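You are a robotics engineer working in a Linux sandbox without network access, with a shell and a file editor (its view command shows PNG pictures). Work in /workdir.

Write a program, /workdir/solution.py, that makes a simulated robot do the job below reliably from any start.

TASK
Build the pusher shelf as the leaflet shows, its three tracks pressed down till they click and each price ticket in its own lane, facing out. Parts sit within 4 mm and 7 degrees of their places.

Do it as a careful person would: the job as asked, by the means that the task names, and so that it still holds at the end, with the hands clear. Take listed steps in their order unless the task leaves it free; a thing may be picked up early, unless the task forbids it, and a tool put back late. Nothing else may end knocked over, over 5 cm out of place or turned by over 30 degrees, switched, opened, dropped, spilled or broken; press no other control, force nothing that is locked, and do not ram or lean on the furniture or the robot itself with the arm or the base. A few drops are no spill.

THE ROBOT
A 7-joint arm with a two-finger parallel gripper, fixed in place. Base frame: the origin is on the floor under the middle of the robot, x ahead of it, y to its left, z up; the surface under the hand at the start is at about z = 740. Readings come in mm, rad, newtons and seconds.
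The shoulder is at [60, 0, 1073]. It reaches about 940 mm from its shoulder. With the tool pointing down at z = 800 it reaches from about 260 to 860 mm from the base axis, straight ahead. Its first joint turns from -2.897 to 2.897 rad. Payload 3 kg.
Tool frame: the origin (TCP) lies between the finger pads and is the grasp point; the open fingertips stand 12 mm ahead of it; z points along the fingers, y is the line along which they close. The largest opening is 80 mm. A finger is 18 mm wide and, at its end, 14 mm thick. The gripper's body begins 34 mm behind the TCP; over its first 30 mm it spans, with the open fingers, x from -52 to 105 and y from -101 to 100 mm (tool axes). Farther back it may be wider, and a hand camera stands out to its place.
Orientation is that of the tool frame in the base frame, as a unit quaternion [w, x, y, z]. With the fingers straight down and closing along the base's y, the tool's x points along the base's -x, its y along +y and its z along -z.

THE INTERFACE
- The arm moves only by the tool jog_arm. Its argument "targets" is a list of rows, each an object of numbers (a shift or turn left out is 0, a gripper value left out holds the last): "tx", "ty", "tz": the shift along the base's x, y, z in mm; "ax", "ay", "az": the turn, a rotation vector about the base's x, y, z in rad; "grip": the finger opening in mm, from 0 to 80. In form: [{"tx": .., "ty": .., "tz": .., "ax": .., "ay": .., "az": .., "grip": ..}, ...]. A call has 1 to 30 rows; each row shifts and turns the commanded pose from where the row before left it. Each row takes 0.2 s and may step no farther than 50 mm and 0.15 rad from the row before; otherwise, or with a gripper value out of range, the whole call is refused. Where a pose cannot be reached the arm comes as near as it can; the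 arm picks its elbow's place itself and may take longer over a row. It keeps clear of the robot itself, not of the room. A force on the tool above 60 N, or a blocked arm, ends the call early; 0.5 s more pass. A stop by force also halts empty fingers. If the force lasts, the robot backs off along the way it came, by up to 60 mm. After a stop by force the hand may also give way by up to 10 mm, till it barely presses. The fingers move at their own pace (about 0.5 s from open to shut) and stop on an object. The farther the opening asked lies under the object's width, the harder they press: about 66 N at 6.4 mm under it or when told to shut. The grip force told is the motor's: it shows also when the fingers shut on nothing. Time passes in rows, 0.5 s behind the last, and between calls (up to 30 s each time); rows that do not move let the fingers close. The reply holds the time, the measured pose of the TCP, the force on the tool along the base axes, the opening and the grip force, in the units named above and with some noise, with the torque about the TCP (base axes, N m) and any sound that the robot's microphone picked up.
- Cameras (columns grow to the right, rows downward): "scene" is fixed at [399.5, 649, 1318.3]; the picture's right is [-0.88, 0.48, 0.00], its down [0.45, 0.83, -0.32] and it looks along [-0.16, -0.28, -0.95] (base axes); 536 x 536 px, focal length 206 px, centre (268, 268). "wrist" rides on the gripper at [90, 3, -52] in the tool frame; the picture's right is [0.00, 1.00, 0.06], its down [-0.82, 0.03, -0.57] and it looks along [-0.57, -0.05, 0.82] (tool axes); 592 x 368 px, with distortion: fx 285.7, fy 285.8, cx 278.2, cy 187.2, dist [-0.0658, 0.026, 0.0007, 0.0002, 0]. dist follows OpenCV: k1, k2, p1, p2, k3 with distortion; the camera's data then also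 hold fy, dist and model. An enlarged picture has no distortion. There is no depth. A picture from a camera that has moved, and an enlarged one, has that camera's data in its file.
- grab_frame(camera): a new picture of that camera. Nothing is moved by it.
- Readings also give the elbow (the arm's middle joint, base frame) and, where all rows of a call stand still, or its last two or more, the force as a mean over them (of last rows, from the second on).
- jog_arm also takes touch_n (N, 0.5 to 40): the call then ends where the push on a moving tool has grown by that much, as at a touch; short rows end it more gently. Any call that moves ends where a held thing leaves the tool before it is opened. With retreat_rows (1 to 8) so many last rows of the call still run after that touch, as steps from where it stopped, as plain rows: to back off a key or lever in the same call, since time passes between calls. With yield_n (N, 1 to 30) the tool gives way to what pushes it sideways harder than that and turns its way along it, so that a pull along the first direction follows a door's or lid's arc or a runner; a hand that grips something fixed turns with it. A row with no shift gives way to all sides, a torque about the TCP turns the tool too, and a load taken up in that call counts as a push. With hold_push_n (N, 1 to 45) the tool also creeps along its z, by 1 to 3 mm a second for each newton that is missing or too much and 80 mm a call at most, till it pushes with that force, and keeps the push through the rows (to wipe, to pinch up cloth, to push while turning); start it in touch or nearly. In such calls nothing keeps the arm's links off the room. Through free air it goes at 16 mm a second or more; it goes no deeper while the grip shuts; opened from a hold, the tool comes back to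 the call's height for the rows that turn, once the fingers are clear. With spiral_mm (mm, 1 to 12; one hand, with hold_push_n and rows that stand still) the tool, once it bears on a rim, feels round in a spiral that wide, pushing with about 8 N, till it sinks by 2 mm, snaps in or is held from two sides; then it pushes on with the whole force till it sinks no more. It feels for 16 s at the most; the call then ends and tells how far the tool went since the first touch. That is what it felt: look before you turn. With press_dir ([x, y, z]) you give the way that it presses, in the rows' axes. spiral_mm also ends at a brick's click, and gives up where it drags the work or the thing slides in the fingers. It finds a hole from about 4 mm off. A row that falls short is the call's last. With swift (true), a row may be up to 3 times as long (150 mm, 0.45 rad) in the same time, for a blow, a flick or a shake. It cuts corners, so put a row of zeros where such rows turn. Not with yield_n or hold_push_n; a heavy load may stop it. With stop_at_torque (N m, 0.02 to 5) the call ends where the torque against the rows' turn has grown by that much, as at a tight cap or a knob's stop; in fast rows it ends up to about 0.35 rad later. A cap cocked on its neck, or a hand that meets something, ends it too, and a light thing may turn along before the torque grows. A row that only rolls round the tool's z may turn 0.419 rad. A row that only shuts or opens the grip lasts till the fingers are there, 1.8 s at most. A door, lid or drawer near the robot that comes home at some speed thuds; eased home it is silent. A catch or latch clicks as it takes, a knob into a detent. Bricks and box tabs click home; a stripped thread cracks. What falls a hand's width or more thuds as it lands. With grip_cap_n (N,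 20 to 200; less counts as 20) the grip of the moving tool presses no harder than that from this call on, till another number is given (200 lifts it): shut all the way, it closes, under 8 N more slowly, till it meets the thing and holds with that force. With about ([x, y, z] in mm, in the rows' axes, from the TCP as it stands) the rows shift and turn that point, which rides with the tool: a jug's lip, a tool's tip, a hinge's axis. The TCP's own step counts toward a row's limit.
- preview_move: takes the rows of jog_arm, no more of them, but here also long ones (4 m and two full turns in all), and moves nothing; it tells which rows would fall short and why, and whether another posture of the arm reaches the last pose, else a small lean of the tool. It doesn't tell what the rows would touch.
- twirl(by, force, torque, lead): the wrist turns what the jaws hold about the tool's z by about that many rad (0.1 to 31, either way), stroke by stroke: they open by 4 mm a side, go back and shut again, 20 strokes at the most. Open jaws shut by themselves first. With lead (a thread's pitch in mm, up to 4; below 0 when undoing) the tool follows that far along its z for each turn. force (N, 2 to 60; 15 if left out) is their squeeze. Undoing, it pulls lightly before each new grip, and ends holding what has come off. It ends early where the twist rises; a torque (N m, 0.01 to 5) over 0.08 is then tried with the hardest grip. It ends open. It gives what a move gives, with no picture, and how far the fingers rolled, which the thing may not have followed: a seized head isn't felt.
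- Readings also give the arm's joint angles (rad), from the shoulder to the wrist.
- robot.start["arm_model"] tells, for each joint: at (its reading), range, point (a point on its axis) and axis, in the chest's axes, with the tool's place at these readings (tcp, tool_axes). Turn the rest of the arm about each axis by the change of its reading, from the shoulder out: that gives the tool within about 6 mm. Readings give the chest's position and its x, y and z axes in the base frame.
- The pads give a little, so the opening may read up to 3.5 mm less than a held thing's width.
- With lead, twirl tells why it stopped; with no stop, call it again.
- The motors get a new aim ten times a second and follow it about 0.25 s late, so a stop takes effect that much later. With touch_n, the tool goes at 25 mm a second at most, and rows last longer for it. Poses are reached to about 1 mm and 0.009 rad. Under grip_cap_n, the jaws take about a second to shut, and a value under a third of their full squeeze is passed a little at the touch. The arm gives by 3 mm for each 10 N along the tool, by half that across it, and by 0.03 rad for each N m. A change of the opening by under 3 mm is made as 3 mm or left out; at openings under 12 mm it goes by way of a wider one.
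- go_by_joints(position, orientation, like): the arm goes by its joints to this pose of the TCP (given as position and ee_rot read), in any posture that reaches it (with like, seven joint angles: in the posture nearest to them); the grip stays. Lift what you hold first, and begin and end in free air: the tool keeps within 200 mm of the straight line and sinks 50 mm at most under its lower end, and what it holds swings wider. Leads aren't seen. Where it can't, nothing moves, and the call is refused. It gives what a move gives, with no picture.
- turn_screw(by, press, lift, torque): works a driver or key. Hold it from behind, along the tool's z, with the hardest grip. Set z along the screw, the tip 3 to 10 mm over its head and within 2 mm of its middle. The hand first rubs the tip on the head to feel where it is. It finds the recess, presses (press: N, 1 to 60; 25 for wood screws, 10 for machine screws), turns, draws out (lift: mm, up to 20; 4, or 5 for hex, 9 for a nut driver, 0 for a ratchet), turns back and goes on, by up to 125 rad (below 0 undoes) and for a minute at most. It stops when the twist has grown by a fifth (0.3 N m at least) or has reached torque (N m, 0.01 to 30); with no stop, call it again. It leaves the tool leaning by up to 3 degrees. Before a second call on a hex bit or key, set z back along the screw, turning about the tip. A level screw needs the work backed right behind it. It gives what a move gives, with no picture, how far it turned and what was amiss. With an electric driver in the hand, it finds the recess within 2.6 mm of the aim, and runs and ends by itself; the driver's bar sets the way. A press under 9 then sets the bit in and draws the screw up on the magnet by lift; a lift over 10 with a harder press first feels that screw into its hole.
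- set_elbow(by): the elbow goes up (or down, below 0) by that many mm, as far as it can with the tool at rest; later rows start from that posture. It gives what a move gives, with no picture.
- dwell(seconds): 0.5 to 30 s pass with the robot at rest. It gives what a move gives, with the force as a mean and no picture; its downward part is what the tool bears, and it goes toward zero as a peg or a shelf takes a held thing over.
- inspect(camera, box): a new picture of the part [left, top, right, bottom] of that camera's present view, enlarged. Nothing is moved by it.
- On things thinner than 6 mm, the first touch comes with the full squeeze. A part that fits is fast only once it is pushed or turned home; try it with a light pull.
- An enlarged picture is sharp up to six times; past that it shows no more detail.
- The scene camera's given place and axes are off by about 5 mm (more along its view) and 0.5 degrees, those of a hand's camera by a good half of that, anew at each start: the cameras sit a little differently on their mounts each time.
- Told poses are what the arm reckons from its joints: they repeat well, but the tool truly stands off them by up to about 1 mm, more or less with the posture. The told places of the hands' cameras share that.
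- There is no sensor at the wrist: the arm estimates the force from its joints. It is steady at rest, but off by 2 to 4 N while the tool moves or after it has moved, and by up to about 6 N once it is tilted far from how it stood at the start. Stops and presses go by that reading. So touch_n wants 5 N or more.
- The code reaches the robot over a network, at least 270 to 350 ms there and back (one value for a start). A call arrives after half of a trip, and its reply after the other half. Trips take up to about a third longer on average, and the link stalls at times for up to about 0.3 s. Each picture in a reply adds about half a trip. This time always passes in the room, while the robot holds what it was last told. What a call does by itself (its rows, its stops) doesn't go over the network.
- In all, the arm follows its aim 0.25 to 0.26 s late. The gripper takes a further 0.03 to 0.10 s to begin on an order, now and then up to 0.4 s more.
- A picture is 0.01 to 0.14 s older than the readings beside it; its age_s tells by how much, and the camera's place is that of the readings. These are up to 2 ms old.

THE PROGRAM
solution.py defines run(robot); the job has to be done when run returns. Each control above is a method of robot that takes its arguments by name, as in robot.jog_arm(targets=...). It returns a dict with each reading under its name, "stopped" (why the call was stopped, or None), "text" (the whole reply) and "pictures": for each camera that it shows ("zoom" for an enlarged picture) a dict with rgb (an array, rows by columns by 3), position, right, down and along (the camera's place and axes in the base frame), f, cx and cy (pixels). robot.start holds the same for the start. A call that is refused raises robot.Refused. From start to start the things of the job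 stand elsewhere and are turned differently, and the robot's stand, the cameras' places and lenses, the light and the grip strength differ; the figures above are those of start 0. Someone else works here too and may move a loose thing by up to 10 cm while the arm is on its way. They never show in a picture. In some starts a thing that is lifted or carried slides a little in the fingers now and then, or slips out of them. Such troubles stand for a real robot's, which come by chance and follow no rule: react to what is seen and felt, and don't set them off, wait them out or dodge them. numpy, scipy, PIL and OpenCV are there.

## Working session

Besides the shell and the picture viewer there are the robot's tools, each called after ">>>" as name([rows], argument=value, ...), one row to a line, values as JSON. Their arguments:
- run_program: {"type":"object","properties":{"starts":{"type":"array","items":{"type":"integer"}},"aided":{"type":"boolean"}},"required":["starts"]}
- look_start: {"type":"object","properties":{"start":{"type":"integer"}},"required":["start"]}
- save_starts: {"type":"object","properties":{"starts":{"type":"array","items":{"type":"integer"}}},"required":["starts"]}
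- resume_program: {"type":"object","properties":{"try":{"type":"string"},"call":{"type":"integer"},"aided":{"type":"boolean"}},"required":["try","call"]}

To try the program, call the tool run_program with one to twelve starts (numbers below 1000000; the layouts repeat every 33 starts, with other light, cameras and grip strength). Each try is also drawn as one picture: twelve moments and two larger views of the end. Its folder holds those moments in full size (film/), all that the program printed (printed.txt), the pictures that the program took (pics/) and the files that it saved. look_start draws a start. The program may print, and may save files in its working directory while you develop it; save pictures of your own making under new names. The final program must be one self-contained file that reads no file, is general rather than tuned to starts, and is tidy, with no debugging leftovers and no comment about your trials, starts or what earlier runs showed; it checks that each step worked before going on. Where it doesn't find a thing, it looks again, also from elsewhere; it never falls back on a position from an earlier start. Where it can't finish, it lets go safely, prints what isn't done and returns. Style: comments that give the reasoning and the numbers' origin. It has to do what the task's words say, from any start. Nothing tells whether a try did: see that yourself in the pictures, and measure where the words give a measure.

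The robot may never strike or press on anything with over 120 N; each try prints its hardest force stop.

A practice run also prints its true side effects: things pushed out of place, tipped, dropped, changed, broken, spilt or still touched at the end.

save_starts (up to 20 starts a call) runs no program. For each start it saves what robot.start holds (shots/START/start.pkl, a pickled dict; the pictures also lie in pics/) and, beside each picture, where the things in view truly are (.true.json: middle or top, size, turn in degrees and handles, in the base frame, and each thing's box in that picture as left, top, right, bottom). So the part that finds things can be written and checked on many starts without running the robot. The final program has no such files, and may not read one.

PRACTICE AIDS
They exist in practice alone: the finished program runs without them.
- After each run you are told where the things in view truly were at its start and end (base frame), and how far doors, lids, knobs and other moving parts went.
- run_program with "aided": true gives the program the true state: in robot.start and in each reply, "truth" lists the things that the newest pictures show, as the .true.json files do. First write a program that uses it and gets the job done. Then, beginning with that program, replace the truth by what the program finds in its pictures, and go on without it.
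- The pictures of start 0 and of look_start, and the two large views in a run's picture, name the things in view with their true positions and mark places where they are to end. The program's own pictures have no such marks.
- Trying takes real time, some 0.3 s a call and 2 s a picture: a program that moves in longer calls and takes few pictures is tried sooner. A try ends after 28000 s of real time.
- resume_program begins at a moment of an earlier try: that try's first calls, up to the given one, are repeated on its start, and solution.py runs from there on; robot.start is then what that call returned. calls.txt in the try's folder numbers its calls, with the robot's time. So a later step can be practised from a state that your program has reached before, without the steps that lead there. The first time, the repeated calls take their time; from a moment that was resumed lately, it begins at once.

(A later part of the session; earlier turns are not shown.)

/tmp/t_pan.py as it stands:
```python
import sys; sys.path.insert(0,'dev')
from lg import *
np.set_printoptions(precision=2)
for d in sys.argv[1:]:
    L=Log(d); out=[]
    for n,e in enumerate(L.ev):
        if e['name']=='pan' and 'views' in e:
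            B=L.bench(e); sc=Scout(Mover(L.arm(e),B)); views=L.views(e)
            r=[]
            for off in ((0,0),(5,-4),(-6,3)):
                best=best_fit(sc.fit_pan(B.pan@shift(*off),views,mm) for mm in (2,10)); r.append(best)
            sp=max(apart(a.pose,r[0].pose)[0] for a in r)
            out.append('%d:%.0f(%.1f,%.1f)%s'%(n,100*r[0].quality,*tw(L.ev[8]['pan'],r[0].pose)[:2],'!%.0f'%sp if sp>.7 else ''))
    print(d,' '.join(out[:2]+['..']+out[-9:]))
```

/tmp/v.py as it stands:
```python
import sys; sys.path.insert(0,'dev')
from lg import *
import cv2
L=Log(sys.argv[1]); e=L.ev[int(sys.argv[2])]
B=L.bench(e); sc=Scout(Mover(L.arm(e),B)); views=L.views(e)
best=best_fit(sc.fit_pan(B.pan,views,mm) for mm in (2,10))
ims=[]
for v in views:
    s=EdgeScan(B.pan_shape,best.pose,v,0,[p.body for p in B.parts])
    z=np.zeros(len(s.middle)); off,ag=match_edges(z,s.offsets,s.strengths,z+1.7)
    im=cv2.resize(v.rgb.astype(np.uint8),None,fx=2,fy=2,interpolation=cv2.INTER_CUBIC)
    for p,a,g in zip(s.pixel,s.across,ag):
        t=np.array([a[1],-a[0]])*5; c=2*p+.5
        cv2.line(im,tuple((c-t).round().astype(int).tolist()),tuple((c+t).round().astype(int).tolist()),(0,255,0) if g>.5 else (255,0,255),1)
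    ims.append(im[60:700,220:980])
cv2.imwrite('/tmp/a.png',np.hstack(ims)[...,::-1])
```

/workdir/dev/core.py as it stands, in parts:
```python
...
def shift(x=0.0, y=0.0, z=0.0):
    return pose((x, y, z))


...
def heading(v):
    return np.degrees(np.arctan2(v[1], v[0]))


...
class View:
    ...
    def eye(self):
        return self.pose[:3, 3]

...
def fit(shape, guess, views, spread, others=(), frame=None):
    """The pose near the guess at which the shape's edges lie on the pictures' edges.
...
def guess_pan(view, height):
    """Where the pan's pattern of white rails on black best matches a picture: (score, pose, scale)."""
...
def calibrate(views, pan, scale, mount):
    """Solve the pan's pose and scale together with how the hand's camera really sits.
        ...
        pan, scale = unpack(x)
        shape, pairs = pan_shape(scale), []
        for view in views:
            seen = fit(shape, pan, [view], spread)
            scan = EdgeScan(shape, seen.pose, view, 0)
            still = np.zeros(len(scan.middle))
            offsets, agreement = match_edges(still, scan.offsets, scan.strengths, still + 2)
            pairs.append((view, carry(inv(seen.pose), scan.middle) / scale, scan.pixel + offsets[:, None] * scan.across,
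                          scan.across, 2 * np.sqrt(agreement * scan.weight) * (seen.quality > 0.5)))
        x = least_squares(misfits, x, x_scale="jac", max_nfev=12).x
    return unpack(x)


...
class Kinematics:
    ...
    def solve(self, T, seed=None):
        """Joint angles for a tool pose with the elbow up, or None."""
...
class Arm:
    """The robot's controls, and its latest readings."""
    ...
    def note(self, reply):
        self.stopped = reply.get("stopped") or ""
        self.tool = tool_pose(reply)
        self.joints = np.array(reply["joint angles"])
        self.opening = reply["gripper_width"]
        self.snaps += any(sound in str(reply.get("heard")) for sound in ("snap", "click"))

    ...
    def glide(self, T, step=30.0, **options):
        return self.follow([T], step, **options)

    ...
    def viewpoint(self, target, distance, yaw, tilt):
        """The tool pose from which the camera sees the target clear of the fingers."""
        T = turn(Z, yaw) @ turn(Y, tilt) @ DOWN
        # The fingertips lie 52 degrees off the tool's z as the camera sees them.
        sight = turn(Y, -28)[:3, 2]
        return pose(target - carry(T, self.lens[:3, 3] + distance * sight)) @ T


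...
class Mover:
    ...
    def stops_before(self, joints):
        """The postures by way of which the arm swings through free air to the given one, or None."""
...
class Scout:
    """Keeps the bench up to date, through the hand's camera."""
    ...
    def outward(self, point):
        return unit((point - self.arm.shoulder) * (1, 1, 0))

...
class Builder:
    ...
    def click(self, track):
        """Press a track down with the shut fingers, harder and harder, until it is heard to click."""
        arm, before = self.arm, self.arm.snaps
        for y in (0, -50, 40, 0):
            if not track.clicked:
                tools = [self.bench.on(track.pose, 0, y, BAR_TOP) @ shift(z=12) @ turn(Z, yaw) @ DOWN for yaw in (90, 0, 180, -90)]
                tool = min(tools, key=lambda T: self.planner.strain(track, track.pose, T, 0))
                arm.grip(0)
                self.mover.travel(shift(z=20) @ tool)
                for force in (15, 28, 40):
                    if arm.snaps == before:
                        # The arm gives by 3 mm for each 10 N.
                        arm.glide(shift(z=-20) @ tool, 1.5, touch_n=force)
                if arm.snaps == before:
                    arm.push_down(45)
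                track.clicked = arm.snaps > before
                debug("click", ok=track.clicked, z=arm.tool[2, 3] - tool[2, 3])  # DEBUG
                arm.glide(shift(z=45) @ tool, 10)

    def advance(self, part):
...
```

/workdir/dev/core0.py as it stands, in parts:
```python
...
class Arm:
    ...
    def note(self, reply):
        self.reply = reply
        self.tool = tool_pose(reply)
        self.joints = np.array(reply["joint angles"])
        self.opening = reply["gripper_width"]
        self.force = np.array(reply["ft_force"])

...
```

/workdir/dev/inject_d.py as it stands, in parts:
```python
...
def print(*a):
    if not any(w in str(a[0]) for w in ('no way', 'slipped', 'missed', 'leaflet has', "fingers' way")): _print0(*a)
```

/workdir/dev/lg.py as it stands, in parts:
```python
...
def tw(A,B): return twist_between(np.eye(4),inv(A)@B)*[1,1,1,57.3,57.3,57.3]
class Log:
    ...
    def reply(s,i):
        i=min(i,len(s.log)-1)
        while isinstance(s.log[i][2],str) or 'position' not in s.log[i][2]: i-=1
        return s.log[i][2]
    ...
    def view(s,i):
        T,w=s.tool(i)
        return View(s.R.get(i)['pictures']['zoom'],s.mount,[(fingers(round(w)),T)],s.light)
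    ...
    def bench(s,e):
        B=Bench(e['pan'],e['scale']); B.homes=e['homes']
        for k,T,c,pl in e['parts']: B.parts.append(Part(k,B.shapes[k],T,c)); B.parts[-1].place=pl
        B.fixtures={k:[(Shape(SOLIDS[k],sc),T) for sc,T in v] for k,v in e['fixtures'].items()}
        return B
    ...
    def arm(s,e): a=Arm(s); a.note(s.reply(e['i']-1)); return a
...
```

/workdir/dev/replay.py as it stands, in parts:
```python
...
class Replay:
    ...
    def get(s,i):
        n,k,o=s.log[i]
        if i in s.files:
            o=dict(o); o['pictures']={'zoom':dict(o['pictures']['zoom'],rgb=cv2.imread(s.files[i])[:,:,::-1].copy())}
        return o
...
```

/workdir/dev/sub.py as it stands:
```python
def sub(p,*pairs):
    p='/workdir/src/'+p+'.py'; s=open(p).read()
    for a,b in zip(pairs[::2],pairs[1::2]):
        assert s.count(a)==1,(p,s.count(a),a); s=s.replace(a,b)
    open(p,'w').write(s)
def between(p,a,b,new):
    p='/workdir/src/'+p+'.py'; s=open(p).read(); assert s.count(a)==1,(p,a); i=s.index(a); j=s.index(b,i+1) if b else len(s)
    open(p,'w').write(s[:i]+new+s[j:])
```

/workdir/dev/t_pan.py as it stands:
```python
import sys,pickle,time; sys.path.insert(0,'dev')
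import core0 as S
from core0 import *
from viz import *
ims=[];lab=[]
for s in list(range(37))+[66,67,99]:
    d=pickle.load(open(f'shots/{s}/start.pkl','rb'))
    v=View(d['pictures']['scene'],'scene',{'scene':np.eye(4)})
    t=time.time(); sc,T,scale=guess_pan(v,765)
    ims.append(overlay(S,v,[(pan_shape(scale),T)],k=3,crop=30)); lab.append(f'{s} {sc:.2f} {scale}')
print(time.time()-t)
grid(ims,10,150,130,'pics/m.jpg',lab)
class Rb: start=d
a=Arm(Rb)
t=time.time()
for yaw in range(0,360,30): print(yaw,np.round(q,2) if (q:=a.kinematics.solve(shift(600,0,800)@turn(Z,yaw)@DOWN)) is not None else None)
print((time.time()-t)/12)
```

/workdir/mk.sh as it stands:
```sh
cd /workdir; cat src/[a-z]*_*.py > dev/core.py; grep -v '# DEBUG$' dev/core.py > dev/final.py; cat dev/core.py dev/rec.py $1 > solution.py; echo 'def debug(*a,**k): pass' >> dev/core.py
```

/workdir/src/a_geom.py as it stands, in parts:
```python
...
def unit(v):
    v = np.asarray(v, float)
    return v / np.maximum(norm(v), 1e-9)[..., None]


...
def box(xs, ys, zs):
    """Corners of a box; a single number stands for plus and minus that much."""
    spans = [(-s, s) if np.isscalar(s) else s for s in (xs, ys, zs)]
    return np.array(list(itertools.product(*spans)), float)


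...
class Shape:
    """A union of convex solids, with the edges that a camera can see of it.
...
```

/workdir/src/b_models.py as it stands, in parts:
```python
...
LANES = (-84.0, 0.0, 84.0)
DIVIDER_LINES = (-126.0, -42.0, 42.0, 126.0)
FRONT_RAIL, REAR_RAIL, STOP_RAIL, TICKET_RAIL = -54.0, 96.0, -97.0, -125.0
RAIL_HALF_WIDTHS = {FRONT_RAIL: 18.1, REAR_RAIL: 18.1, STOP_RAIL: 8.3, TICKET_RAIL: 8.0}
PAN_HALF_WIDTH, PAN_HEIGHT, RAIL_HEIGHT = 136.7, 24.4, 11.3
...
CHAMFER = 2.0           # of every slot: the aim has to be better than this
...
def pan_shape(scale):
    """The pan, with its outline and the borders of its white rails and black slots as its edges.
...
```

View /tmp/a.png

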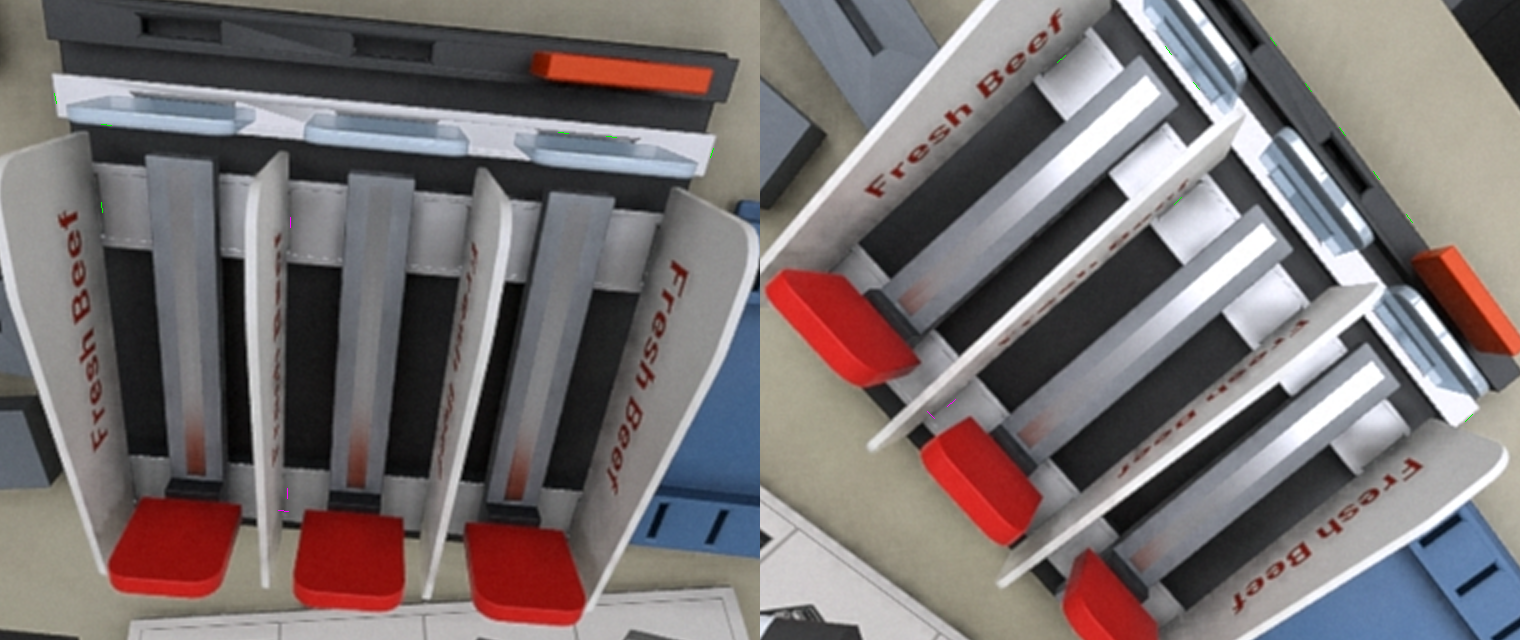

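```bash
cd /workdir; sed -n '/^class Shape/,/def hides/p' src/a_geom.py; cat > /tmp/e.py <<'E'
from sub import *
between('b_models','def pan_shape(scale):',None,'''def pan_shape(scale):
    """The pan, with its outline and the borders of its white rails and black slots as its edges.

    Each of these marks has two ends, the side from which it shows, and the side on which it is dark.
    """
    slots = [(x, y, 7.2, 12.3) for x in LANES for y in (FRONT_RAIL, REAR_RAIL)]
    slots += [(x, y, 2.1, 12.3) for x in DIVIDER_LINES for y in (FRONT_RAIL, REAR_RAIL)]
    slots += [(x, y, half, 2.7) for x in LANES for y, half in ((STOP_RAIL, 20.2), (TICKET_RAIL, 15.2))]
    marks = []
    for x, y, half_x, half_y in slots:
        for out, side in ((half_x * X, half_y * Y), (half_y * Y, half_x * X)):
            for way in (out, -out):
                middle = way + (x, y, -CHAMFER)
                marks.append((middle - side, middle + side, unit(Z - 1.2 * unit(way)), -unit(way)))
    for y, way in itertools.product((FRONT_RAIL, REAR_RAIL, STOP_RAIL), (-1, 1)):
        side, end = y + way * RAIL_HALF_WIDTHS[y], way * PAN_HALF_WIDTH
        marks.append(((end, y - 7, 0), (end, y + 7, 0), -way * X, way * X))
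        # In such pieces that some still show between the tracks and the dividers.
        for first, last in (lane + np.array(span) for lane in LANES for span in ((-34, -19), (-13, 13), (19, 34))):
            marks += [((first, side, 0), (last, side, 0), -way * Y, way * Y),
                      ((first, side, -RAIL_HEIGHT), (last, side, -RAIL_HEIGHT), unit(way * Y - 0.35 * Z), way * Y)]
    outline = [(-Y, (-130, -133.2), (130, -133.2), 0), (Y, (-130, 129.5), (130, 129.5), -RAIL_HEIGHT)]
    outline += [(way * X, (way * PAN_HALF_WIDTH, first), (way * PAN_HALF_WIDTH, last), top) for way in (-1, 1)
                for first, last, top in ((-132, -118, 0), (-87, -74, -RAIL_HEIGHT), (-30, 72, -RAIL_HEIGHT))]
    for out, a, b, top in outline:
        marks += [((*a, top), (*b, top), -out, -out), ((*a, -PAN_HEIGHT), (*b, -PAN_HEIGHT), out, -out)]
    solids = [box(PAN_HALF_WIDTH, (-133, 129.5), (-PAN_HEIGHT, -RAIL_HEIGHT))]
    solids += [box(PAN_HALF_WIDTH, (y - half, y + half), (-RAIL_HEIGHT, 0)) for y, half in RAIL_HALF_WIDTHS.items()]
    return Shape(solids, scale, marks, piece=26)


''')
E
cd dev; PYTHONPATH=. python /tmp/e.py; cd ..; sh mk.sh; python /tmp/t_pan.py 18:212 18:214 18:216; python /tmp/v.py 18:216 173
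```

```text
class Shape:
    """A union of convex solids, with the edges that a camera can see of it.

    Edges are cut into short pieces, so that a piece may be hidden by itself.
    Where `marks` are given they replace the solids' edges: they are borders of
    white against black, as (end, end, the way they face, the way to the black).
    """

    def __init__(self, solids, scale=1.0, marks=None, piece=16.0):
        self.scale = scale
        self.solids = [scale * s for s in solids]
        self.corners = np.vstack(self.solids)
        self.centre = (self.corners.min(0) + self.corners.max(0)) / 2
        self.radius = norm(self.corners - self.centre).max()
        self.planes = [np.unique(ConvexHull(s).equations.round(6), axis=0) for s in self.solids]
        self.marked = marks is not None
        pieces = []
        for a, b, n1, n2 in marks or [e for s in solids for e in hull_edges(s)]:
            cuts = scale * np.linspace(a, b, int(np.ceil(norm(np.subtract(b, a)) / piece)) + 1)
            pieces += [(p, q, n1, n2) for p, q in zip(cuts, cuts[1:])]
        self.edges = np.array(pieces, float)

    def bare(self):
        """Without marks, and without the tabs under z = 0: no shape has the slots that they go into."""
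        return Shape([s for s in self.solids if self.marked or s[:, 2].max() > 0])

    def skeleton(self):
        """Points along all edges, closer together than the thinnest part is thick."""
        return np.vstack([np.linspace(a, b, int(norm(b - a) / 3.5) + 2)
                          for solid in self.solids for a, b, _, _ in hull_edges(solid)])

    def spread(self, mm):
        """Shifts along and turns about its axes that each move the shape's corners by so many mm."""
        return np.r_[mm, mm, mm, np.degrees(mm / levers(self.corners - self.centre))]

    def distance(self, points):
        """Distance of points from the shape: below 0 inside, too short off a corner."""
        return np.min([(points @ p[:, :3].T + p[:, 3]).max(-1) for p in self.planes], axis=0)

    def hides(self, points, eye, margin):
18:212 20:88(0.3,-0.2) 28:89(-0.0,-0.1) .. 151:79(-0.1,-0.1) 162:79(0.0,0.0) 172:75(0.0,0.1) 173:68(0.4,0.3) 186:66(-0.1,0.0) 187:30(-86.3,0.3)!2 189:65(-0.4,-0.0)!1 198:72(0.0,-0.0) 211:66(-0.2,-0.5)!2
18:214 22:72(0.1,-0.2) 35:71(0.0,-0.1) .. 166:55(-0.6,0.3)!1 167:62(0.0,0.7)!1 179:56(-0.1,0.3) 180:32(-89.8,0.7)!8 182:59(-0.5,0.3) 193:50(1.3,-0.0)!1 194:19(89.1,-1.0)!8 196:54(1.1,0.3)!1 205:46(0.1,-0.5)!1
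18:216 20:78(0.2,0.0) 28:79(-0.1,0.1) .. 117:78(-0.2,0.2) 127:75(0.1,0.2) 138:74(0.0,0.1) 149:70(0.3,0.2) 159:66(0.1,0.3) 160:60(-0.3,0.1) 173:61(-1.0,0.1)!1 185:58(-0.8,-0.0)!1 197:64(0.8,-0.1)!2
```

View /tmp/a.png

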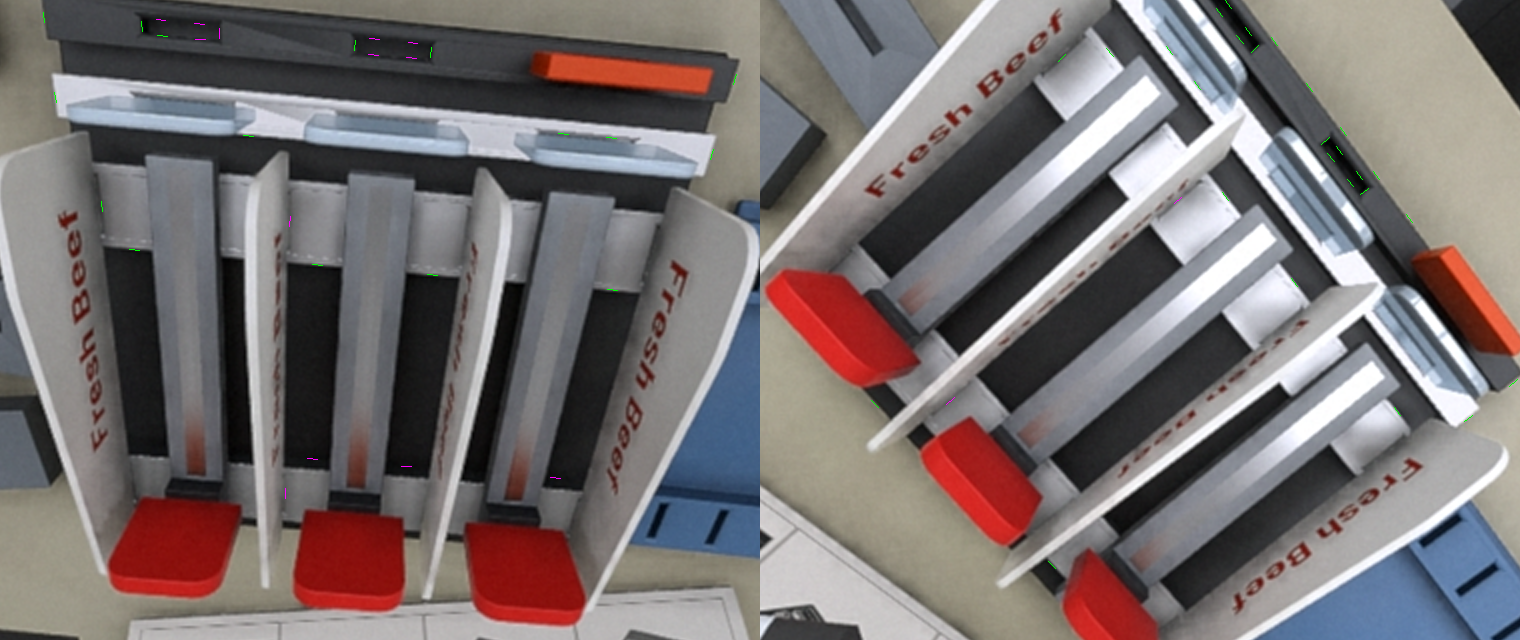

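```bash
cd /workdir; cat > /tmp/t_cal.py <<'E'
import sys; sys.path.insert(0,'dev')
from lg import *
np.set_printoptions(precision=2)
for d in sys.argv[1:]:
    L=Log(d); e=[e for e in L.ev if e['name']=='leaflet'][0]; g=[e for e in L.ev if e['name']=='guess'][-1]
    old=L.mount.copy(); L.mount=np.eye(4)
    ii=[i for i in range(g['i'],e['i']) if L.log[i][0]=='inspect'][:8]
    i0=max(i for i in range(g['i']) if L.log[i][0]=='inspect')
    _,pan,sc=guess_pan(L.view(i0),740+PAN_HEIGHT)
    views=[L.view(i) for i in ii]
    pan,sc=calibrate(views,pan,sc,L.mount)
    q=[fit(pan_shape(sc),pan,[v],(.2,.2,.2,.02,.02,.02)).quality for v in views]
    print(d,tw(e['pan'],pan)[[0,1,2,5]],'%.2f'%(100*(sc-e['scale'])),tw(old,L.mount),np.round(100*np.array(q)).astype(int))
E
python /tmp/t_cal.py 18:212 18:213 18:214 18:215 18:216 18:217 17:137 17:138
sed -i 's/    slots += \[(x, y, half, 2.7) for x in LANES for y, half in ((STOP_RAIL, 20.2), (TICKET_RAIL, 15.2))\]/    slots += [(x, STOP_RAIL, 20.2, 2.7) for x in LANES]/' src/b_models.py; sh mk.sh;  python /tmp/t_pan.py 18:212 18:214 18:216; python /tmp/t_cal.py 18:212 18:213 18:214 18:215 18:216 18:217 17:137 17:138
```

```text
18:212 [ 0.01  0.11 -0.24 -0.03] 0.24 [-0.08 -0.35 -0.58 -0.06  0.    0.05] [92 82 87 86 91 91 87 88]
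18:213 [ 0.    0.09 -0.21 -0.03] 0.22 [-0.09 -0.15 -0.69 -0.04  0.01  0.03] [87 76 84 78 84 85 80 82]
18:214 [ 0.03  0.03 -0.78 -0.19] 0.16 [-0.18 -0.59 -0.4  -0.09  0.01  0.19] [70 66 70 70 77 77 68 69]
18:215 [-0.    0.07 -0.18 -0.03] 0.24 [-0.08 -0.25 -0.87 -0.05  0.01  0.04] [89 80 89 83 88 88 85 84]
18:216 [-0.01  0.08 -0.13 -0.01] 0.17 [-0.08 -0.12 -0.79 -0.04  0.01  0.01] [84 62 84 77 81 82 78 78]
18:217 [-0.    0.06  0.02 -0.05] 0.15 [-0.06 -0.1  -0.98 -0.05  0.01  0.06] [80 59 81 74 79 79 74 75]
17:137 [ 0.01  0.08 -0.02  0.05] 0.26 [ 0.   -0.08 -1.34 -0.05 -0.   -0.05] [86 65 85 85 84 87 79 80]
17:138 [ 0.02  0.09 -0.32  0.01] 0.28 [-0.04 -0.39 -0.7  -0.06  0.01 -0.  ] [92 82 92 86 89 91 86 86]
18:212 20:92(0.3,-0.2) 28:92(-0.0,-0.1) .. 151:85(-0.0,-0.1) 162:85(0.3,0.1) 172:85(0.1,0.2) 173:72(0.6,0.3) 186:74(0.1,-0.0) 187:36(-84.9,0.0)!9 189:64(-0.4,-0.1)!1 198:76(0.0,-0.0) 211:66(-0.2,-0.5)!2
18:214 22:72(0.1,-0.3) 35:72(0.1,-0.1) .. 166:50(-0.6,0.5)!1 167:59(0.7,0.9)!2 179:54(-0.3,0.4) 180:36(-88.7,0.8)!9 182:57(-0.2,0.6)!1 193:50(1.8,0.2)!9 194:26(88.9,-0.6)!6 196:54(1.3,0.4)!1 205:46(0.1,-0.5)!1
18:216 20:80(0.2,-0.0) 28:81(-0.1,0.1) .. 117:84(-0.1,0.2) 127:81(0.2,0.1) 138:80(0.2,0.1) 149:77(0.3,0.3) 159:69(0.4,0.4)!1 160:62(-0.4,0.2)!1 173:62(-1.1,0.2)!1 185:62(-0.6,-0.1)!1 197:64(0.8,-0.1)!2
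18:212 [ 0.01  0.11 -0.25 -0.05] 0.24 [-0.12 -0.37 -0.61 -0.07  0.    0.07] [95 82 86 86 93 95 88 87]
18:213 [-0.    0.11 -0.2  -0.04] 0.20 [-0.13 -0.19 -0.7  -0.05  0.01  0.05] [86 75 84 77 86 88 79 81]
18:214 [ 0.04  0.06 -0.71 -0.18] 0.15 [-0.2  -0.6  -0.48 -0.09  0.01  0.19] [70 65 69 68 78 79 67 67]
18:215 [-0.    0.08 -0.16 -0.03] 0.22 [-0.1  -0.3  -0.83 -0.06  0.02  0.03] [89 79 89 81 91 92 84 85]
18:216 [-0.    0.09 -0.21  0.  ] 0.16 [-0.08 -0.14 -0.69 -0.04  0.01  0.  ] [84 60 84 76 85 86 77 78]
18:217 [-0.    0.08 -0.06 -0.03] 0.12 [-0.09 -0.16 -0.85 -0.06  0.01  0.04] [79 57 80 72 81 81 73 74]
17:137 [ 0.01  0.09 -0.02  0.05] 0.24 [ 0.   -0.09 -1.28 -0.05 -0.   -0.05] [85 63 86 84 88 90 77 80]
17:138 [ 0.02  0.1  -0.31 -0.01] 0.27 [-0.08 -0.39 -0.71 -0.06  0.01  0.02] [94 82 92 85 93 95 87 87]
```

```bash
cd /workdir; cat > /tmp/e.py <<'E'
from sub import *
sub('b_models','''    slots += [(x, STOP_RAIL, 20.2, 2.7) for x in LANES]
''','''    slots += [(x, y, half, 2.7) for x in LANES for y, half in ((STOP_RAIL, 20.2), (TICKET_RAIL, 15.2))]
''','''    """The pan, with its outline and the borders of its white rails and black slots as its edges.

    Each of these marks has two ends, the side from which it shows, and the side on which it is dark.
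    """
''','''    """The pan, with its outline and the borders of its white rails and black slots as its edges."""
''','''(-130, -133.2), (130, -133.2), 0), (Y, (-130, 129.5), (130, 129.5), -RAIL_HEIGHT)]''','''(-130, -133.5), (130, -133.5), 0), (Y, (-130, 130), (130, 130), -RAIL_HEIGHT)]''',
'''(way * PAN_HALF_WIDTH, first), (way * PAN_HALF_WIDTH, last), top) for way in (-1, 1)''','''(way * 137.1, first), (way * 137.1, last), top) for way in (-1, 1)''',
'(-133, 129.5)','(-133, 130)')
sub('d1_pan','seen.quality > 0.5','seen.quality > 0.45')
sub('i_build','''                arm.glide(shift(z=45) @ tool, 10)
''','''                # A force stop can end the first call early, while the arm is still wound up.
                arm.glide(shift(z=8) @ arm.tool, 4)
                arm.glide(shift(z=45) @ tool, 10)
''')
E
cd dev; PYTHONPATH=. python /tmp/e.py; cd ..; sh mk.sh; python /tmp/t_pan.py 18:214 18:216; python /tmp/t_cal.py 18:212 18:214 18:216 17:138; sed -n 142,149p runs/018_start213/calls.txt | cut -c1-330; python - <<'E'
import sys; sys.path.insert(0,'dev')
from lg import *
L=Log('18:213')
for i in range(139,148):
    n,a,r=L.log[i][:3]
    if n=='jog_arm': print(i,len(a['targets']),{k:round(v,2) for k,v in a['targets'][0].items()},np.round(r['position'],1),r['ft_force'],r.get('heard'),(r['stopped'] or '')[:150])
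B=L.bench(L.ev[-1]); A=Arm(L); A.note(L.reply(564)); M=Mover(A,B); K=A.kinematics
sc=Scout(M); t=B.pan[:3,3]; out=sc.outward(t)
print(M.stops_before(K.solve(A.viewpoint(t,360,heading(out),5))))
E
```

```text
18:214 22:68(0.0,-0.3) 35:68(-0.0,-0.1) .. 166:52(-0.6,0.3)!1 167:58(-0.0,0.7)!1 179:53(-0.1,0.2)!1 180:30(-89.6,0.9)!8 182:55(-0.8,0.3) 193:48(1.3,-0.0)!1 194:19(89.1,-1.0)!8 196:50(1.2,0.3)!1 205:43(0.2,-0.5)!2
18:216 20:75(0.1,-0.0) 28:76(-0.1,0.1) .. 117:75(-0.1,0.2) 127:73(0.1,0.2) 138:71(0.0,0.1) 149:67(0.3,0.3) 159:62(0.1,0.4)!1 160:57(-0.4,0.2) 173:58(-1.1,0.2)!1 185:56(-0.8,-0.0)!1 197:62(0.8,-0.1)!2
18:212 [ 0.02  0.04 -0.24 -0.03] 0.12 [-0.11 -0.29 -0.54 -0.05  0.01  0.04] [90 82 87 87 91 92 85 85]
18:214 [ 0.03 -0.07 -0.63 -0.16] 0.00 [-0.15 -0.46 -0.45 -0.07  0.01  0.16] [67 66 69 69 76 74 65 66]
18:216 [ 0.    0.01  0.01 -0.  ] 0.03 [-0.06  0.08 -0.83 -0.02  0.01  0.  ] [82 61 82 77 79 80 75 76]
17:138 [ 0.03  0.04 -0.23  0.  ] 0.15 [-0.04 -0.31 -0.7  -0.05  0.01 -0.  ] [89 82 91 87 89 91 84 84]
142 318.2 s jog_arm
143 322.1 s jog_arm
144 324.7 s jog_arm
145 327.8 s jog_arm
146 329.9 s jog_arm
147 331.1 s jog_arm
148 332.7 s jog_arm
149 335.9 s go_by_joints
139 1 {'grip': 0.0} [419.7 261.8 981.4] [0.7, 0.4, -0.7] None 
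141 6 {'tx': -0.09, 'ty': -0.05, 'tz': -14.9, 'ax': 0.0, 'ay': 0.0, 'az': -0.0} [432.  302.7 800.3] [0.4, 1.6, -0.3] None 
142 27 {'tx': 0.01, 'ty': 0.01, 'tz': -1.49, 'ax': -0.0, 'ay': -0.0, 'az': -0.0} [431.9 302.1 781.1] [-0.1, 0.7, 2.3] None stopped in row 15: the force on the tool changed by as much as was asked; the commanded pose now lies on the row's line, as far along as the tool got
143 15 {'tx': 0.02, 'ty': 0.06, 'tz': -1.4, 'ax': -0.0, 'ay': -0.0, 'az': 0.0} [432.  302.3 781.5] [0.7, 1.1, 0.5] None stopped in row 9: the force on the tool changed by as much as was asked; the commanded pose now lies on the row's line, as far along as the tool got
144 15 {'tx': 0.02, 'ty': 0.05, 'tz': -1.43, 'ax': 0.0, 'ay': -0.0, 'az': 0.0} [432.  302.2 781.3] [0.1, -0.3, 0.0] None stopped in row 12: the force on the tool changed by as much as was asked; the commanded pose now lies on the row's line, as far along as the tool got
145 6 {} [431.3 301.6 779.8] [-14.1, -11.9, 45.1] snap 
146 5 {'tx': 0.19, 'ty': 0.28, 'tz': 9.05, 'ax': 0.0, 'ay': 0.0, 'az': -0.0} [432.6 303.1 780. ] [-1.4, -0.7, 5.1] None stopped in row 2: the force on the tool passed its limit at 62 N (the readings are from after the stop); the commanded pose is now the measured one
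147 4 {'tx': 0.0, 'ty': 0.0, 'tz': 27.38, 'ax': 0.0, 'ay': 0.0, 'az': 0.0} [431.9 302.8 888.5] [1.0, 0.0, -1.3] None 
[array([-1. ,  0. ,  1.7,  2. ,  0. ,  1.1, -2. ])]
```

```bash
cd /workdir; cat > /tmp/e.py <<'E'
from sub import *
sub('i_build','''                # A force stop can end the first call early, while the arm is still wound up.
                arm.glide(shift(z=8) @ arm.tool, 4)
''','')
E
cd dev; PYTHONPATH=. python /tmp/e.py; cd ..; sh mk.sh; du -sh runs; df -h /workdir | tail -1
```

```text
3.2G	runs
/dev/vda        252G  4.9G   77G   6% /
```

>>> run_program(starts=[218,219,220,221,222,223])

```text
start 218: the program ran to its end; ended at 1250 s after 572 calls; force stops 0; side effects: none; picture: runs/019_start218/film.png
truly, at the start (base frame, mm): lane divider middle [626.0, 173.0, 805.0], turned 84.0 degrees; lane divider middle [630.0, 208.0, 805.0], turned 84.0 degrees; lane divider middle [634.0, 244.0, 805.0], turned 84.0 degrees; lane divider middle [638.0, 279.0, 805.0], turned 84.0 degrees; pusher paddle middle [715.0, -222.0, 795.0], turned 85.0 degrees; pusher paddle middle [707.0, -311.0, 795.0], turned 85.0 degrees; pusher paddle middle [699.0, -400.0, 795.0], turned 85.0 degrees; lane stop middle [438.0, -255.0, 790.0], turned 81.0 degrees; lane stop middle [424.0, -344.0, 790.0], turned 81.0 degrees; lane stop middle [411.0, -432.0, 790.0], turned 81.0 degrees; chuck price ticket middle [562.0, -325.0, 782.0], turned 95.0 degrees; round price ticket middle [554.0, -236.0, 782.0], turned 95.0 degrees; lean price ticket middle [570.0, -415.0, 782.0], turned 95.0 degrees; pusher track middle [643.0, 330.0, 776.0], turned 84.0 degrees; pusher track middle [649.0, 386.0, 776.0], turned 84.0 degrees; pusher track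 middle [715.0, 486.0, 769.0], turned 84.0 degrees
truly, at the end (base frame, mm): lane divider middle [610.0, -131.0, 809.0], turned -95.0 degrees; lane divider middle [618.0, -46.0, 809.0], turned -95.0 degrees; lane divider middle [625.0, 39.0, 809.0], turned -95.0 degrees; lane divider middle [632.0, 125.0, 809.0], turned -95.0 degrees; pusher paddle middle [699.0, 76.0, 823.0], turned -95.0 degrees; pusher paddle middle [692.0, -9.0, 823.0], turned 85.0 degrees; pusher paddle middle [685.0, -95.0, 823.0], turned -95.0 degrees; lane stop middle [509.0, 93.0, 793.0], turned -95.0 degrees; lane stop middle [502.0, 8.0, 793.0], turned 85.0 degrees; lane stop middle [494.0, -78.0, 793.0], turned 85.0 degrees; chuck price ticket middle [481.0, 95.0, 785.0], turned -95.0 degrees; round price ticket middle [473.0, 10.0, 785.0], turned -95.0 degrees; lean price ticket middle [466.0, -75.0, 785.0], turned -95.0 degrees; pusher track middle [621.0, -3.0, 780.0], turned -95.0 degrees; pusher track middle [629.0, 82.0, 780.0], turned -95.0 degrees; pusher track middle [613.0, -88.0, 780.0], turned -95.0 degrees
The leaflet has the tickets, from the left: red, blue, green
The shelf is built.
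real 993 cpu 70

start 219: the program ran to its end; ended at 1182 s after 569 calls; force stops 1, the hardest at 60 N; side effects: none; picture: runs/019_start219/film.png
truly, at the start (base frame, mm): lane divider middle [629.0, 340.0, 786.0], turned 95.0 degrees; lane divider middle [626.0, 374.0, 786.0], turned 95.0 degrees; lane divider middle [623.0, 408.0, 786.0], turned 95.0 degrees; lane divider middle [620.0, 442.0, 786.0], turned 95.0 degrees; pusher paddle middle [604.0, -278.0, 777.0], turned -90.0 degrees; pusher paddle middle [604.0, -192.0, 777.0], turned -90.0 degrees; pusher paddle middle [604.0, -106.0, 777.0], turned -90.0 degrees; lane stop middle [681.0, -251.0, 772.0], turned -91.0 degrees; lane stop middle [683.0, -165.0, 772.0], turned -91.0 degrees; lane stop middle [684.0, -79.0, 772.0], turned 90.0 degrees; chuck price ticket middle [448.0, -156.0, 765.0], turned 89.0 degrees; round price ticket middle [449.0, -71.0, 765.0], turned -91.0 degrees; lean price ticket middle [447.0, -242.0, 765.0], turned 89.0 degrees; pusher track middle [616.0, 490.0, 759.0], turned 95.0 degrees; pusher track middle [611.0, 544.0, 759.0], turned 95.0 degrees; pusher track middle [563.0, 660.0, 752.0], turned 95.0 degrees
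truly, at the end (base frame, mm): lane divider middle [658.0, 23.0, 790.0], turned -64.0 degrees; lane divider middle [622.0, 97.0, 790.0], turned -64.0 degrees; lane divider middle [586.0, 170.0, 790.0], turned -64.0 degrees; lane divider middle [552.0, 244.0, 790.0], turned -64.0 degrees; pusher paddle middle [701.0, 90.0, 804.0], turned -65.0 degrees; pusher paddle middle [666.0, 163.0, 804.0], turned -65.0 degrees; pusher paddle middle [630.0, 237.0, 804.0], turned 116.0 degrees; lane stop middle [536.0, 10.0, 776.0], turned -65.0 degrees; lane stop middle [501.0, 84.0, 776.0], turned -64.0 degrees; lane stop middle [465.0, 157.0, 776.0], turned 116.0 degrees; chuck price ticket middle [441.0, 146.0, 768.0], turned -64.0 degrees; round price ticket middle [476.0, 72.0, 768.0], turned -64.0 degrees; lean price ticket middle [511.0, -2.0, 768.0], turned -64.0 degrees; pusher track middle [604.0, 134.0, 763.0], turned -64.0 degrees; pusher track middle [569.0, 208.0, 763.0], turned -64.0 degrees; pusher track middle [640.0, 60.0, 763.0], turned -64.0 degrees
The leaflet has the tickets, from the left: red, blue, green
track: it slipped out of the fingers
The shelf is built.
real 973 cpu 69

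start 220: the program ran to its end; ended at 1349 s after 627 calls; force stops 0; side effects: none; picture: runs/019_start220/film.png
truly, at the start (base frame, mm): lane divider middle [683.0, 214.0, 793.0], turned 96.0 degrees; lane divider middle [679.0, 251.0, 793.0], turned 96.0 degrees; lane divider middle [674.0, 287.0, 793.0], turned 96.0 degrees; lane divider middle [670.0, 324.0, 793.0], turned 96.0 degrees; pusher paddle middle [544.0, -193.0, 783.0], turned 88.0 degrees; pusher paddle middle [541.0, -286.0, 783.0], turned 88.0 degrees; pusher paddle middle [539.0, -380.0, 783.0], turned 84.0 degrees; lane stop middle [787.0, -220.0, 778.0], turned 100.0 degrees; lane stop middle [803.0, -312.0, 778.0], turned 100.0 degrees; lane stop middle [819.0, -404.0, 778.0], turned 97.0 degrees; chuck price ticket middle [685.0, -285.0, 769.0], turned -91.0 degrees; round price ticket middle [684.0, -192.0, 769.0], turned 91.0 degrees; lean price ticket middle [687.0, -379.0, 769.0], turned 91.0 degrees; pusher track middle [664.0, 377.0, 764.0], turned 96.0 degrees; pusher track middle [658.0, 435.0, 764.0], turned 96.0 degrees; pusher track middle [671.0, 568.0, 756.0], turned 96.0 degrees
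truly, at the end (base frame, mm): lane divider middle [717.0, -100.0, 797.0], turned -86.0 degrees; lane divider middle [710.0, -12.0, 797.0], turned -86.0 degrees; lane divider middle [703.0, 77.0, 797.0], turned -86.0 degrees; lane divider middle [696.0, 166.0, 797.0], turned -86.0 degrees; pusher paddle middle [773.0, 128.0, 812.0], turned 94.0 degrees; pusher paddle middle [780.0, 39.0, 812.0], turned 94.0 degrees; pusher paddle middle [787.0, -50.0, 812.0], turned -86.0 degrees; lane stop middle [575.0, 112.0, 782.0], turned 94.0 degrees; lane stop middle [582.0, 23.0, 782.0], turned 94.0 degrees; lane stop middle [588.0, -66.0, 782.0], turned 94.0 degrees; chuck price ticket middle [545.0, 110.0, 773.0], turned -85.0 degrees; round price ticket middle [552.0, 21.0, 773.0], turned -86.0 degrees; lean price ticket middle [559.0, -68.0, 773.0], turned -85.0 degrees; pusher track middle [706.0, 33.0, 768.0], turned -86.0 degrees; pusher track middle [699.0, 122.0, 768.0], turned -85.0 degrees; pusher track middle [713.0, -56.0, 768.0], turned -86.0 degrees
The leaflet has the tickets, from the left: red, blue, green
The shelf is built.
real 1076 cpu 82

start 221: the program ran to its end; ended at 1236 s after 573 calls; force stops 0; side effects: none; picture: runs/019_start221/film.png
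truly, at the start (base frame, mm): lane divider middle [588.0, -145.0, 786.0], turned 42.0 degrees; lane divider middle [614.0, -122.0, 786.0], turned -138.0 degrees; lane divider middle [640.0, -98.0, 786.0], turned 42.0 degrees; lane divider middle [666.0, -75.0, 786.0], turned 42.0 degrees; pusher paddle middle [300.0, -467.0, 777.0], turned -107.0 degrees; pusher paddle middle [267.0, -549.0, 777.0], turned 64.0 degrees; pusher paddle middle [234.0, -631.0, 777.0], turned 68.0 degrees; lane stop middle [63.0, -513.0, 772.0], turned -144.0 degrees; lane stop middle [135.0, -461.0, 772.0], turned -144.0 degrees; lane stop middle [207.0, -410.0, 772.0], turned -144.0 degrees; chuck price ticket middle [423.0, -583.0, 764.0], turned 52.0 degrees; lean price ticket middle [314.0, -722.0, 764.0], turned -128.0 degrees; round price ticket middle [368.0, -652.0, 764.0], turned 52.0 degrees; pusher track middle [703.0, -41.0, 758.0], turned 42.0 degrees; pusher track middle [744.0, -4.0, 758.0], turned 42.0 degrees; pusher track middle [808.0, 124.0, 751.0], turned 42.0 degrees
truly, at the end (base frame, mm): lane divider middle [387.0, -391.0, 790.0], turned -131.0 degrees; lane divider middle [442.0, -327.0, 790.0], turned -131.0 degrees; lane divider middle [497.0, -263.0, 790.0], turned -131.0 degrees; lane divider middle [552.0, -199.0, 790.0], turned -131.0 degrees; pusher paddle middle [578.0, -277.0, 805.0], turned 49.0 degrees; pusher paddle middle [522.0, -341.0, 805.0], turned -130.0 degrees; pusher paddle middle [468.0, -405.0, 805.0], turned -131.0 degrees; lane stop middle [325.0, -282.0, 775.0], turned -131.0 degrees; lane stop middle [380.0, -218.0, 775.0], turned -131.0 degrees; lane stop middle [435.0, -154.0, 775.0], turned -131.0 degrees; chuck price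 ticket middle [413.0, -136.0, 767.0], turned -131.0 degrees; lean price ticket middle [359.0, -199.0, 767.0], turned -131.0 degrees; round price ticket middle [304.0, -263.0, 767.0], turned -131.0 degrees; pusher track middle [469.0, -295.0, 762.0], turned -131.0 degrees; pusher track middle [524.0, -231.0, 762.0], turned -131.0 degrees; pusher track middle [414.0, -359.0, 762.0], turned -131.0 degrees
The leaflet has the tickets, from the left: red, green, blue
paddle: it slipped out of the fingers
The shelf is built.
real 964 cpu 71

start 222: the program ran to its end; ended at 1319 s after 600 calls; force stops 0; side effects: none; picture: runs/019_start222/film.png
truly, at the start (base frame, mm): lane divider middle [272.0, 514.0, 798.0], turned 123.0 degrees; lane divider middle [253.0, 544.0, 798.0], turned 123.0 degrees; lane divider middle [233.0, 575.0, 798.0], turned -57.0 degrees; lane divider middle [213.0, 606.0, 798.0], turned 123.0 degrees; pusher paddle middle [596.0, 236.0, 788.0], turned 121.0 degrees; pusher paddle middle [643.0, 157.0, 788.0], turned 121.0 degrees; pusher paddle middle [691.0, 78.0, 788.0], turned 121.0 degrees; lane stop middle [394.0, 109.0, 782.0], turned 127.0 degrees; lane stop middle [450.0, 36.0, 782.0], turned 127.0 degrees; lane stop middle [506.0, -37.0, 782.0], turned 127.0 degrees; chuck price ticket middle [503.0, 166.0, 774.0], turned 114.0 degrees; round price ticket middle [540.0, 81.0, 774.0], turned 114.0 degrees; lean price ticket middle [578.0, -3.0, 774.0], turned 114.0 degrees; pusher track middle [185.0, 650.0, 768.0], turned 123.0 degrees; pusher track middle [154.0, 699.0, 768.0], turned 123.0 degrees; pusher track middle [23.0, 764.0, 755.0], turned -64.0 degrees
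truly, at the end (base frame, mm): lane divider middle [478.0, 264.0, 802.0], turned -57.0 degrees; lane divider middle [430.0, 337.0, 802.0], turned -57.0 degrees; lane divider middle [381.0, 411.0, 802.0], turned -57.0 degrees; lane divider middle [333.0, 484.0, 802.0], turned -57.0 degrees; pusher paddle middle [418.0, 487.0, 816.0], turned -56.0 degrees; pusher paddle middle [466.0, 414.0, 816.0], turned -58.0 degrees; pusher paddle middle [514.0, 341.0, 816.0], turned 123.0 degrees; lane stop middle [254.0, 379.0, 786.0], turned -57.0 degrees; lane stop middle [302.0, 306.0, 786.0], turned -57.0 degrees; lane stop middle [351.0, 233.0, 786.0], turned 123.0 degrees; chuck price ticket middle [229.0, 363.0, 778.0], turned -56.0 degrees; round price ticket middle [278.0, 290.0, 778.0], turned -56.0 degrees; lean price ticket middle [326.0, 217.0, 778.0], turned -57.0 degrees; pusher track middle [453.0, 301.0, 773.0], turned -57.0 degrees; pusher track middle [357.0, 447.0, 773.0], turned -57.0 degrees; pusher track middle [405.0, 374.0, 773.0], turned -57.0 degrees
The leaflet has the tickets, from the left: red, blue, green
red ticket: the hand has no way to bring it to its place
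The shelf is built.
real 1039 cpu 81

start 223: the program ran to its end; ended at 743 s after 319 calls; force stops 0; side effects: none; picture: runs/019_start223/film.png
truly, at the start (base frame, mm): lane divider middle [675.0, 181.0, 793.0], turned 83.0 degrees; lane divider middle [679.0, 216.0, 793.0], turned 83.0 degrees; lane divider middle [683.0, 252.0, 793.0], turned 83.0 degrees; lane divider middle [687.0, 287.0, 793.0], turned 83.0 degrees; pusher paddle middle [473.0, -139.0, 783.0], turned 79.0 degrees; pusher paddle middle [456.0, -228.0, 783.0], turned 79.0 degrees; pusher paddle middle [439.0, -317.0, 783.0], turned 79.0 degrees; lane stop middle [600.0, -265.0, 778.0], turned 76.0 degrees; lane stop middle [579.0, -353.0, 778.0], turned 76.0 degrees; lane stop middle [558.0, -440.0, 778.0], turned 76.0 degrees; chuck price ticket middle [734.0, -329.0, 770.0], turned 53.0 degrees; round price ticket middle [680.0, -402.0, 770.0], turned -127.0 degrees; lean price ticket middle [788.0, -257.0, 770.0], turned -125.0 degrees; pusher track middle [694.0, 338.0, 764.0], turned 83.0 degrees; pusher track middle [700.0, 394.0, 764.0], turned 83.0 degrees; pusher track middle [765.0, 533.0, 751.0], turned -117.0 degrees
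truly, at the end (base frame, mm): lane divider middle [675.0, 181.0, 793.0], turned 83.0 degrees; lane divider middle [679.0, 216.0, 793.0], turned 83.0 degrees; lane divider middle [683.0, 252.0, 793.0], turned 83.0 degrees; lane divider middle [687.0, 287.0, 793.0], turned 83.0 degrees; pusher paddle middle [473.0, -139.0, 783.0], turned 79.0 degrees; pusher paddle middle [456.0, -228.0, 783.0], turned 79.0 degrees; pusher paddle middle [439.0, -317.0, 783.0], turned 79.0 degrees; lane stop middle [600.0, -265.0, 778.0], turned 76.0 degrees; lane stop middle [579.0, -353.0, 778.0], turned 76.0 degrees; lane stop middle [558.0, -440.0, 778.0], turned 76.0 degrees; chuck price ticket middle [734.0, -329.0, 770.0], turned 53.0 degrees; round price ticket middle [680.0, -402.0, 770.0], turned -127.0 degrees; lean price ticket middle [788.0, -257.0, 770.0], turned -125.0 degrees; pusher track middle [745.0, -110.0, 768.0], turned -92.0 degrees; pusher track middle [747.0, -24.0, 768.0], turned -92.0 degrees; pusher track middle [750.0, 62.0, 768.0], turned -92.0 degrees
The leaflet has the tickets, from the left: red, blue, green
track: the hand has no way to bring it to its place
Stopped: the paddles couldn't all be fitted
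Not done: 3 paddle(s) not fitted; 4 divider(s) not fitted; 3 stop(s) not fitted; 3 ticket(s) not fitted
real 574 cpu 85
```

```bash
cd /workdir; cat dev/ep.py; grep -n -E "found|rack|holder|stock" runs/019_start223/ev.txt | cut -c1-170 | head -30; cat dev/see.py
```

```text
# compact story of each part that gave trouble
import sys,glob,pickle,numpy as np
for a in sys.argv[1:]:
  for d in sorted(glob.glob('runs/%03d_start%s'%(int(a.split(':')[0]),a.split(':')[1] if ':' in a else '*'))):
    try: ev=pickle.load(open(d+'/ev.pkl','rb'))
    except FileNotFoundError: continue
    print('==',d); line=[]; bad=False
    def where(e):
        T=np.linalg.inv(e['pan'])@e['found'][0]; n=T[2,0 if e['kind'] in('track','divider') else 1]
        return '(%.0f,%.0f,%.0f|%.0f)'%(*T[:3,3],np.degrees(np.arccos(min(abs(n),1))))
    for n,e in enumerate(ev+[dict(name='placed',end=1)]):
        k=e['name']; s=None
        if k=='hunt': s=f'{n}H{e["kind"][:3]}'+(where(e) if e['found'] else '-'); bad=True
        elif k=='locate' and (bad or not e['found']): s=f'{n}L'+(where(e) if e['found'] else '-') if not e['found'] or np.linalg.norm(e['d'])>4 else None
        elif k=='plan': s=f'{n}[{e["way"]}]'; bad|=e['way'] is None
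        elif k=='take': s='t%.0f/%.0f'%(e['short'],e['opening'])
        elif k=='lower': s='lo%.0f'%e['d'][2]
        elif k=='spiral': s='sp%.0f'%e['d'][2]; bad|=e['d'][2]>5
        elif k=='B' and 'settle' in e: s=f'{n}settle%.2f/%.2f'%tuple(e['settle']); bad=True
        elif k=='B' and e['q']>e['q0']+.1 and abs(e['d']).max()>3.5: s=f'{n}slid'+str(e['d'].round().astype(int).tolist()).replace(' ','')
        elif k=='drag': s='DRAG%.0f'%np.linalg.norm(e['by'])
        elif k in('TROUBLE','FORCE','short','INJECT'): s='!'+(e['what'][4:16] if k=='TROUBLE' else k); bad=True
        elif k=='stock' and n>20: s='STOCK'
        elif k=='click' and not e['ok']: s='NOCLICK'; bad=True
        elif k=='pan' and (abs(e['d']).max()>4 or e['q']<.45): s=f'pan{e["q"]:.2f}{e["d"].round()}'; bad=True
        elif k=='placed':
            if bad: print(' ',' '.join(line)[:int(__import__("os").environ.get("W",520))],'END' if 'end' in e else 'OK')
            line=[]; bad=False
        if s and not (('None' in s or 'hand has' in s) and sum('None' in x for x in line[-4:])>1): line.append(s)
4:3@42 rack c=((266,0.17),(65,0.08))
5:4@42 holder c=((65,0.28),(46,0.26))
6:5@42 holder c=((46,0.26))
7:6@42 holder c=()
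8:7@42 found divider c=((54,0.21),(53,0.24),(52,0.22),(49,0.24))
9:8@42 found paddle c=()
10:9@42 found ticket c=((26,0.24),(24,0.23),(22,0.24))
11:10@42 found stop c=((19.93,0.22),(18.09,0.21),(16.51,0.19))
12:11@42 found track c=((67,0.23),(61,0.22))
13:12@42 found paddle c=()
14:13@42 found track c=((72,0.21))
15:14@48 holder c=((16.54,0.27),(12.09,0.13))
16:15@48 found paddle c=()
17:16@48 found paddle c=()
18:17@54 found paddle c=()
19:18@54 found paddle c=()
20:19@60 found paddle c=()
21:20@60 found paddle c=()
22:21@66 found paddle c=()
23:22@66 found paddle c=()
24:23@72 found paddle c=()
25:24@72 found paddle c=()
26:25@78 found paddle c=()
27:26@78 found paddle c=()
28:27@84 found paddle c=()
29:28@84 found paddle c=()
30:29@90 found paddle c=()
31:30@90 found paddle c=()
32:31@96 found paddle c=()
33:32@96 found paddle c=()
# usage: see.py run:start ev ev ... [run:start ev ...]
from lg import *
ims=[];lab=[]
for a in sys.argv[1:]:
    if ':' in a: L=Log(a); name=a; continue
    n,_,sel=a.partition('.'); e=L.ev[int(n)]; B=L.bench(e)
    for j,v in enumerate(L.views(e)):
        if sel and str(j) not in sel: continue
        if e['name'] in('locate','hunt'):
            sh=B.shapes[e['kind']]; p=L.part(B,e); it=[(sh,e['prior'],(255,0,255))]*(not e['found']) if 'prior' in e else []; it+=[(sh,T) for T in e['found'][:1]]; oth=B.bodies(p)
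        elif e['name'] in 'AB': sh=B.shapes[e['load']]; it=[(sh,e[k],c) for k,c in(('T0',(255,0,255)),('T',(0,255,0))) if k in e]; oth=[]
        else: it=B.bodies(); oth=[]
        ims.append(overlay(S,v,it,1,others=oth)); lab.append(f'{name} {n} {e["name"]}')
c=min(len(ims),4 if len(ims)!=6 else 3); grid(ims,c,440,280,'/tmp/a.png',lab)
```

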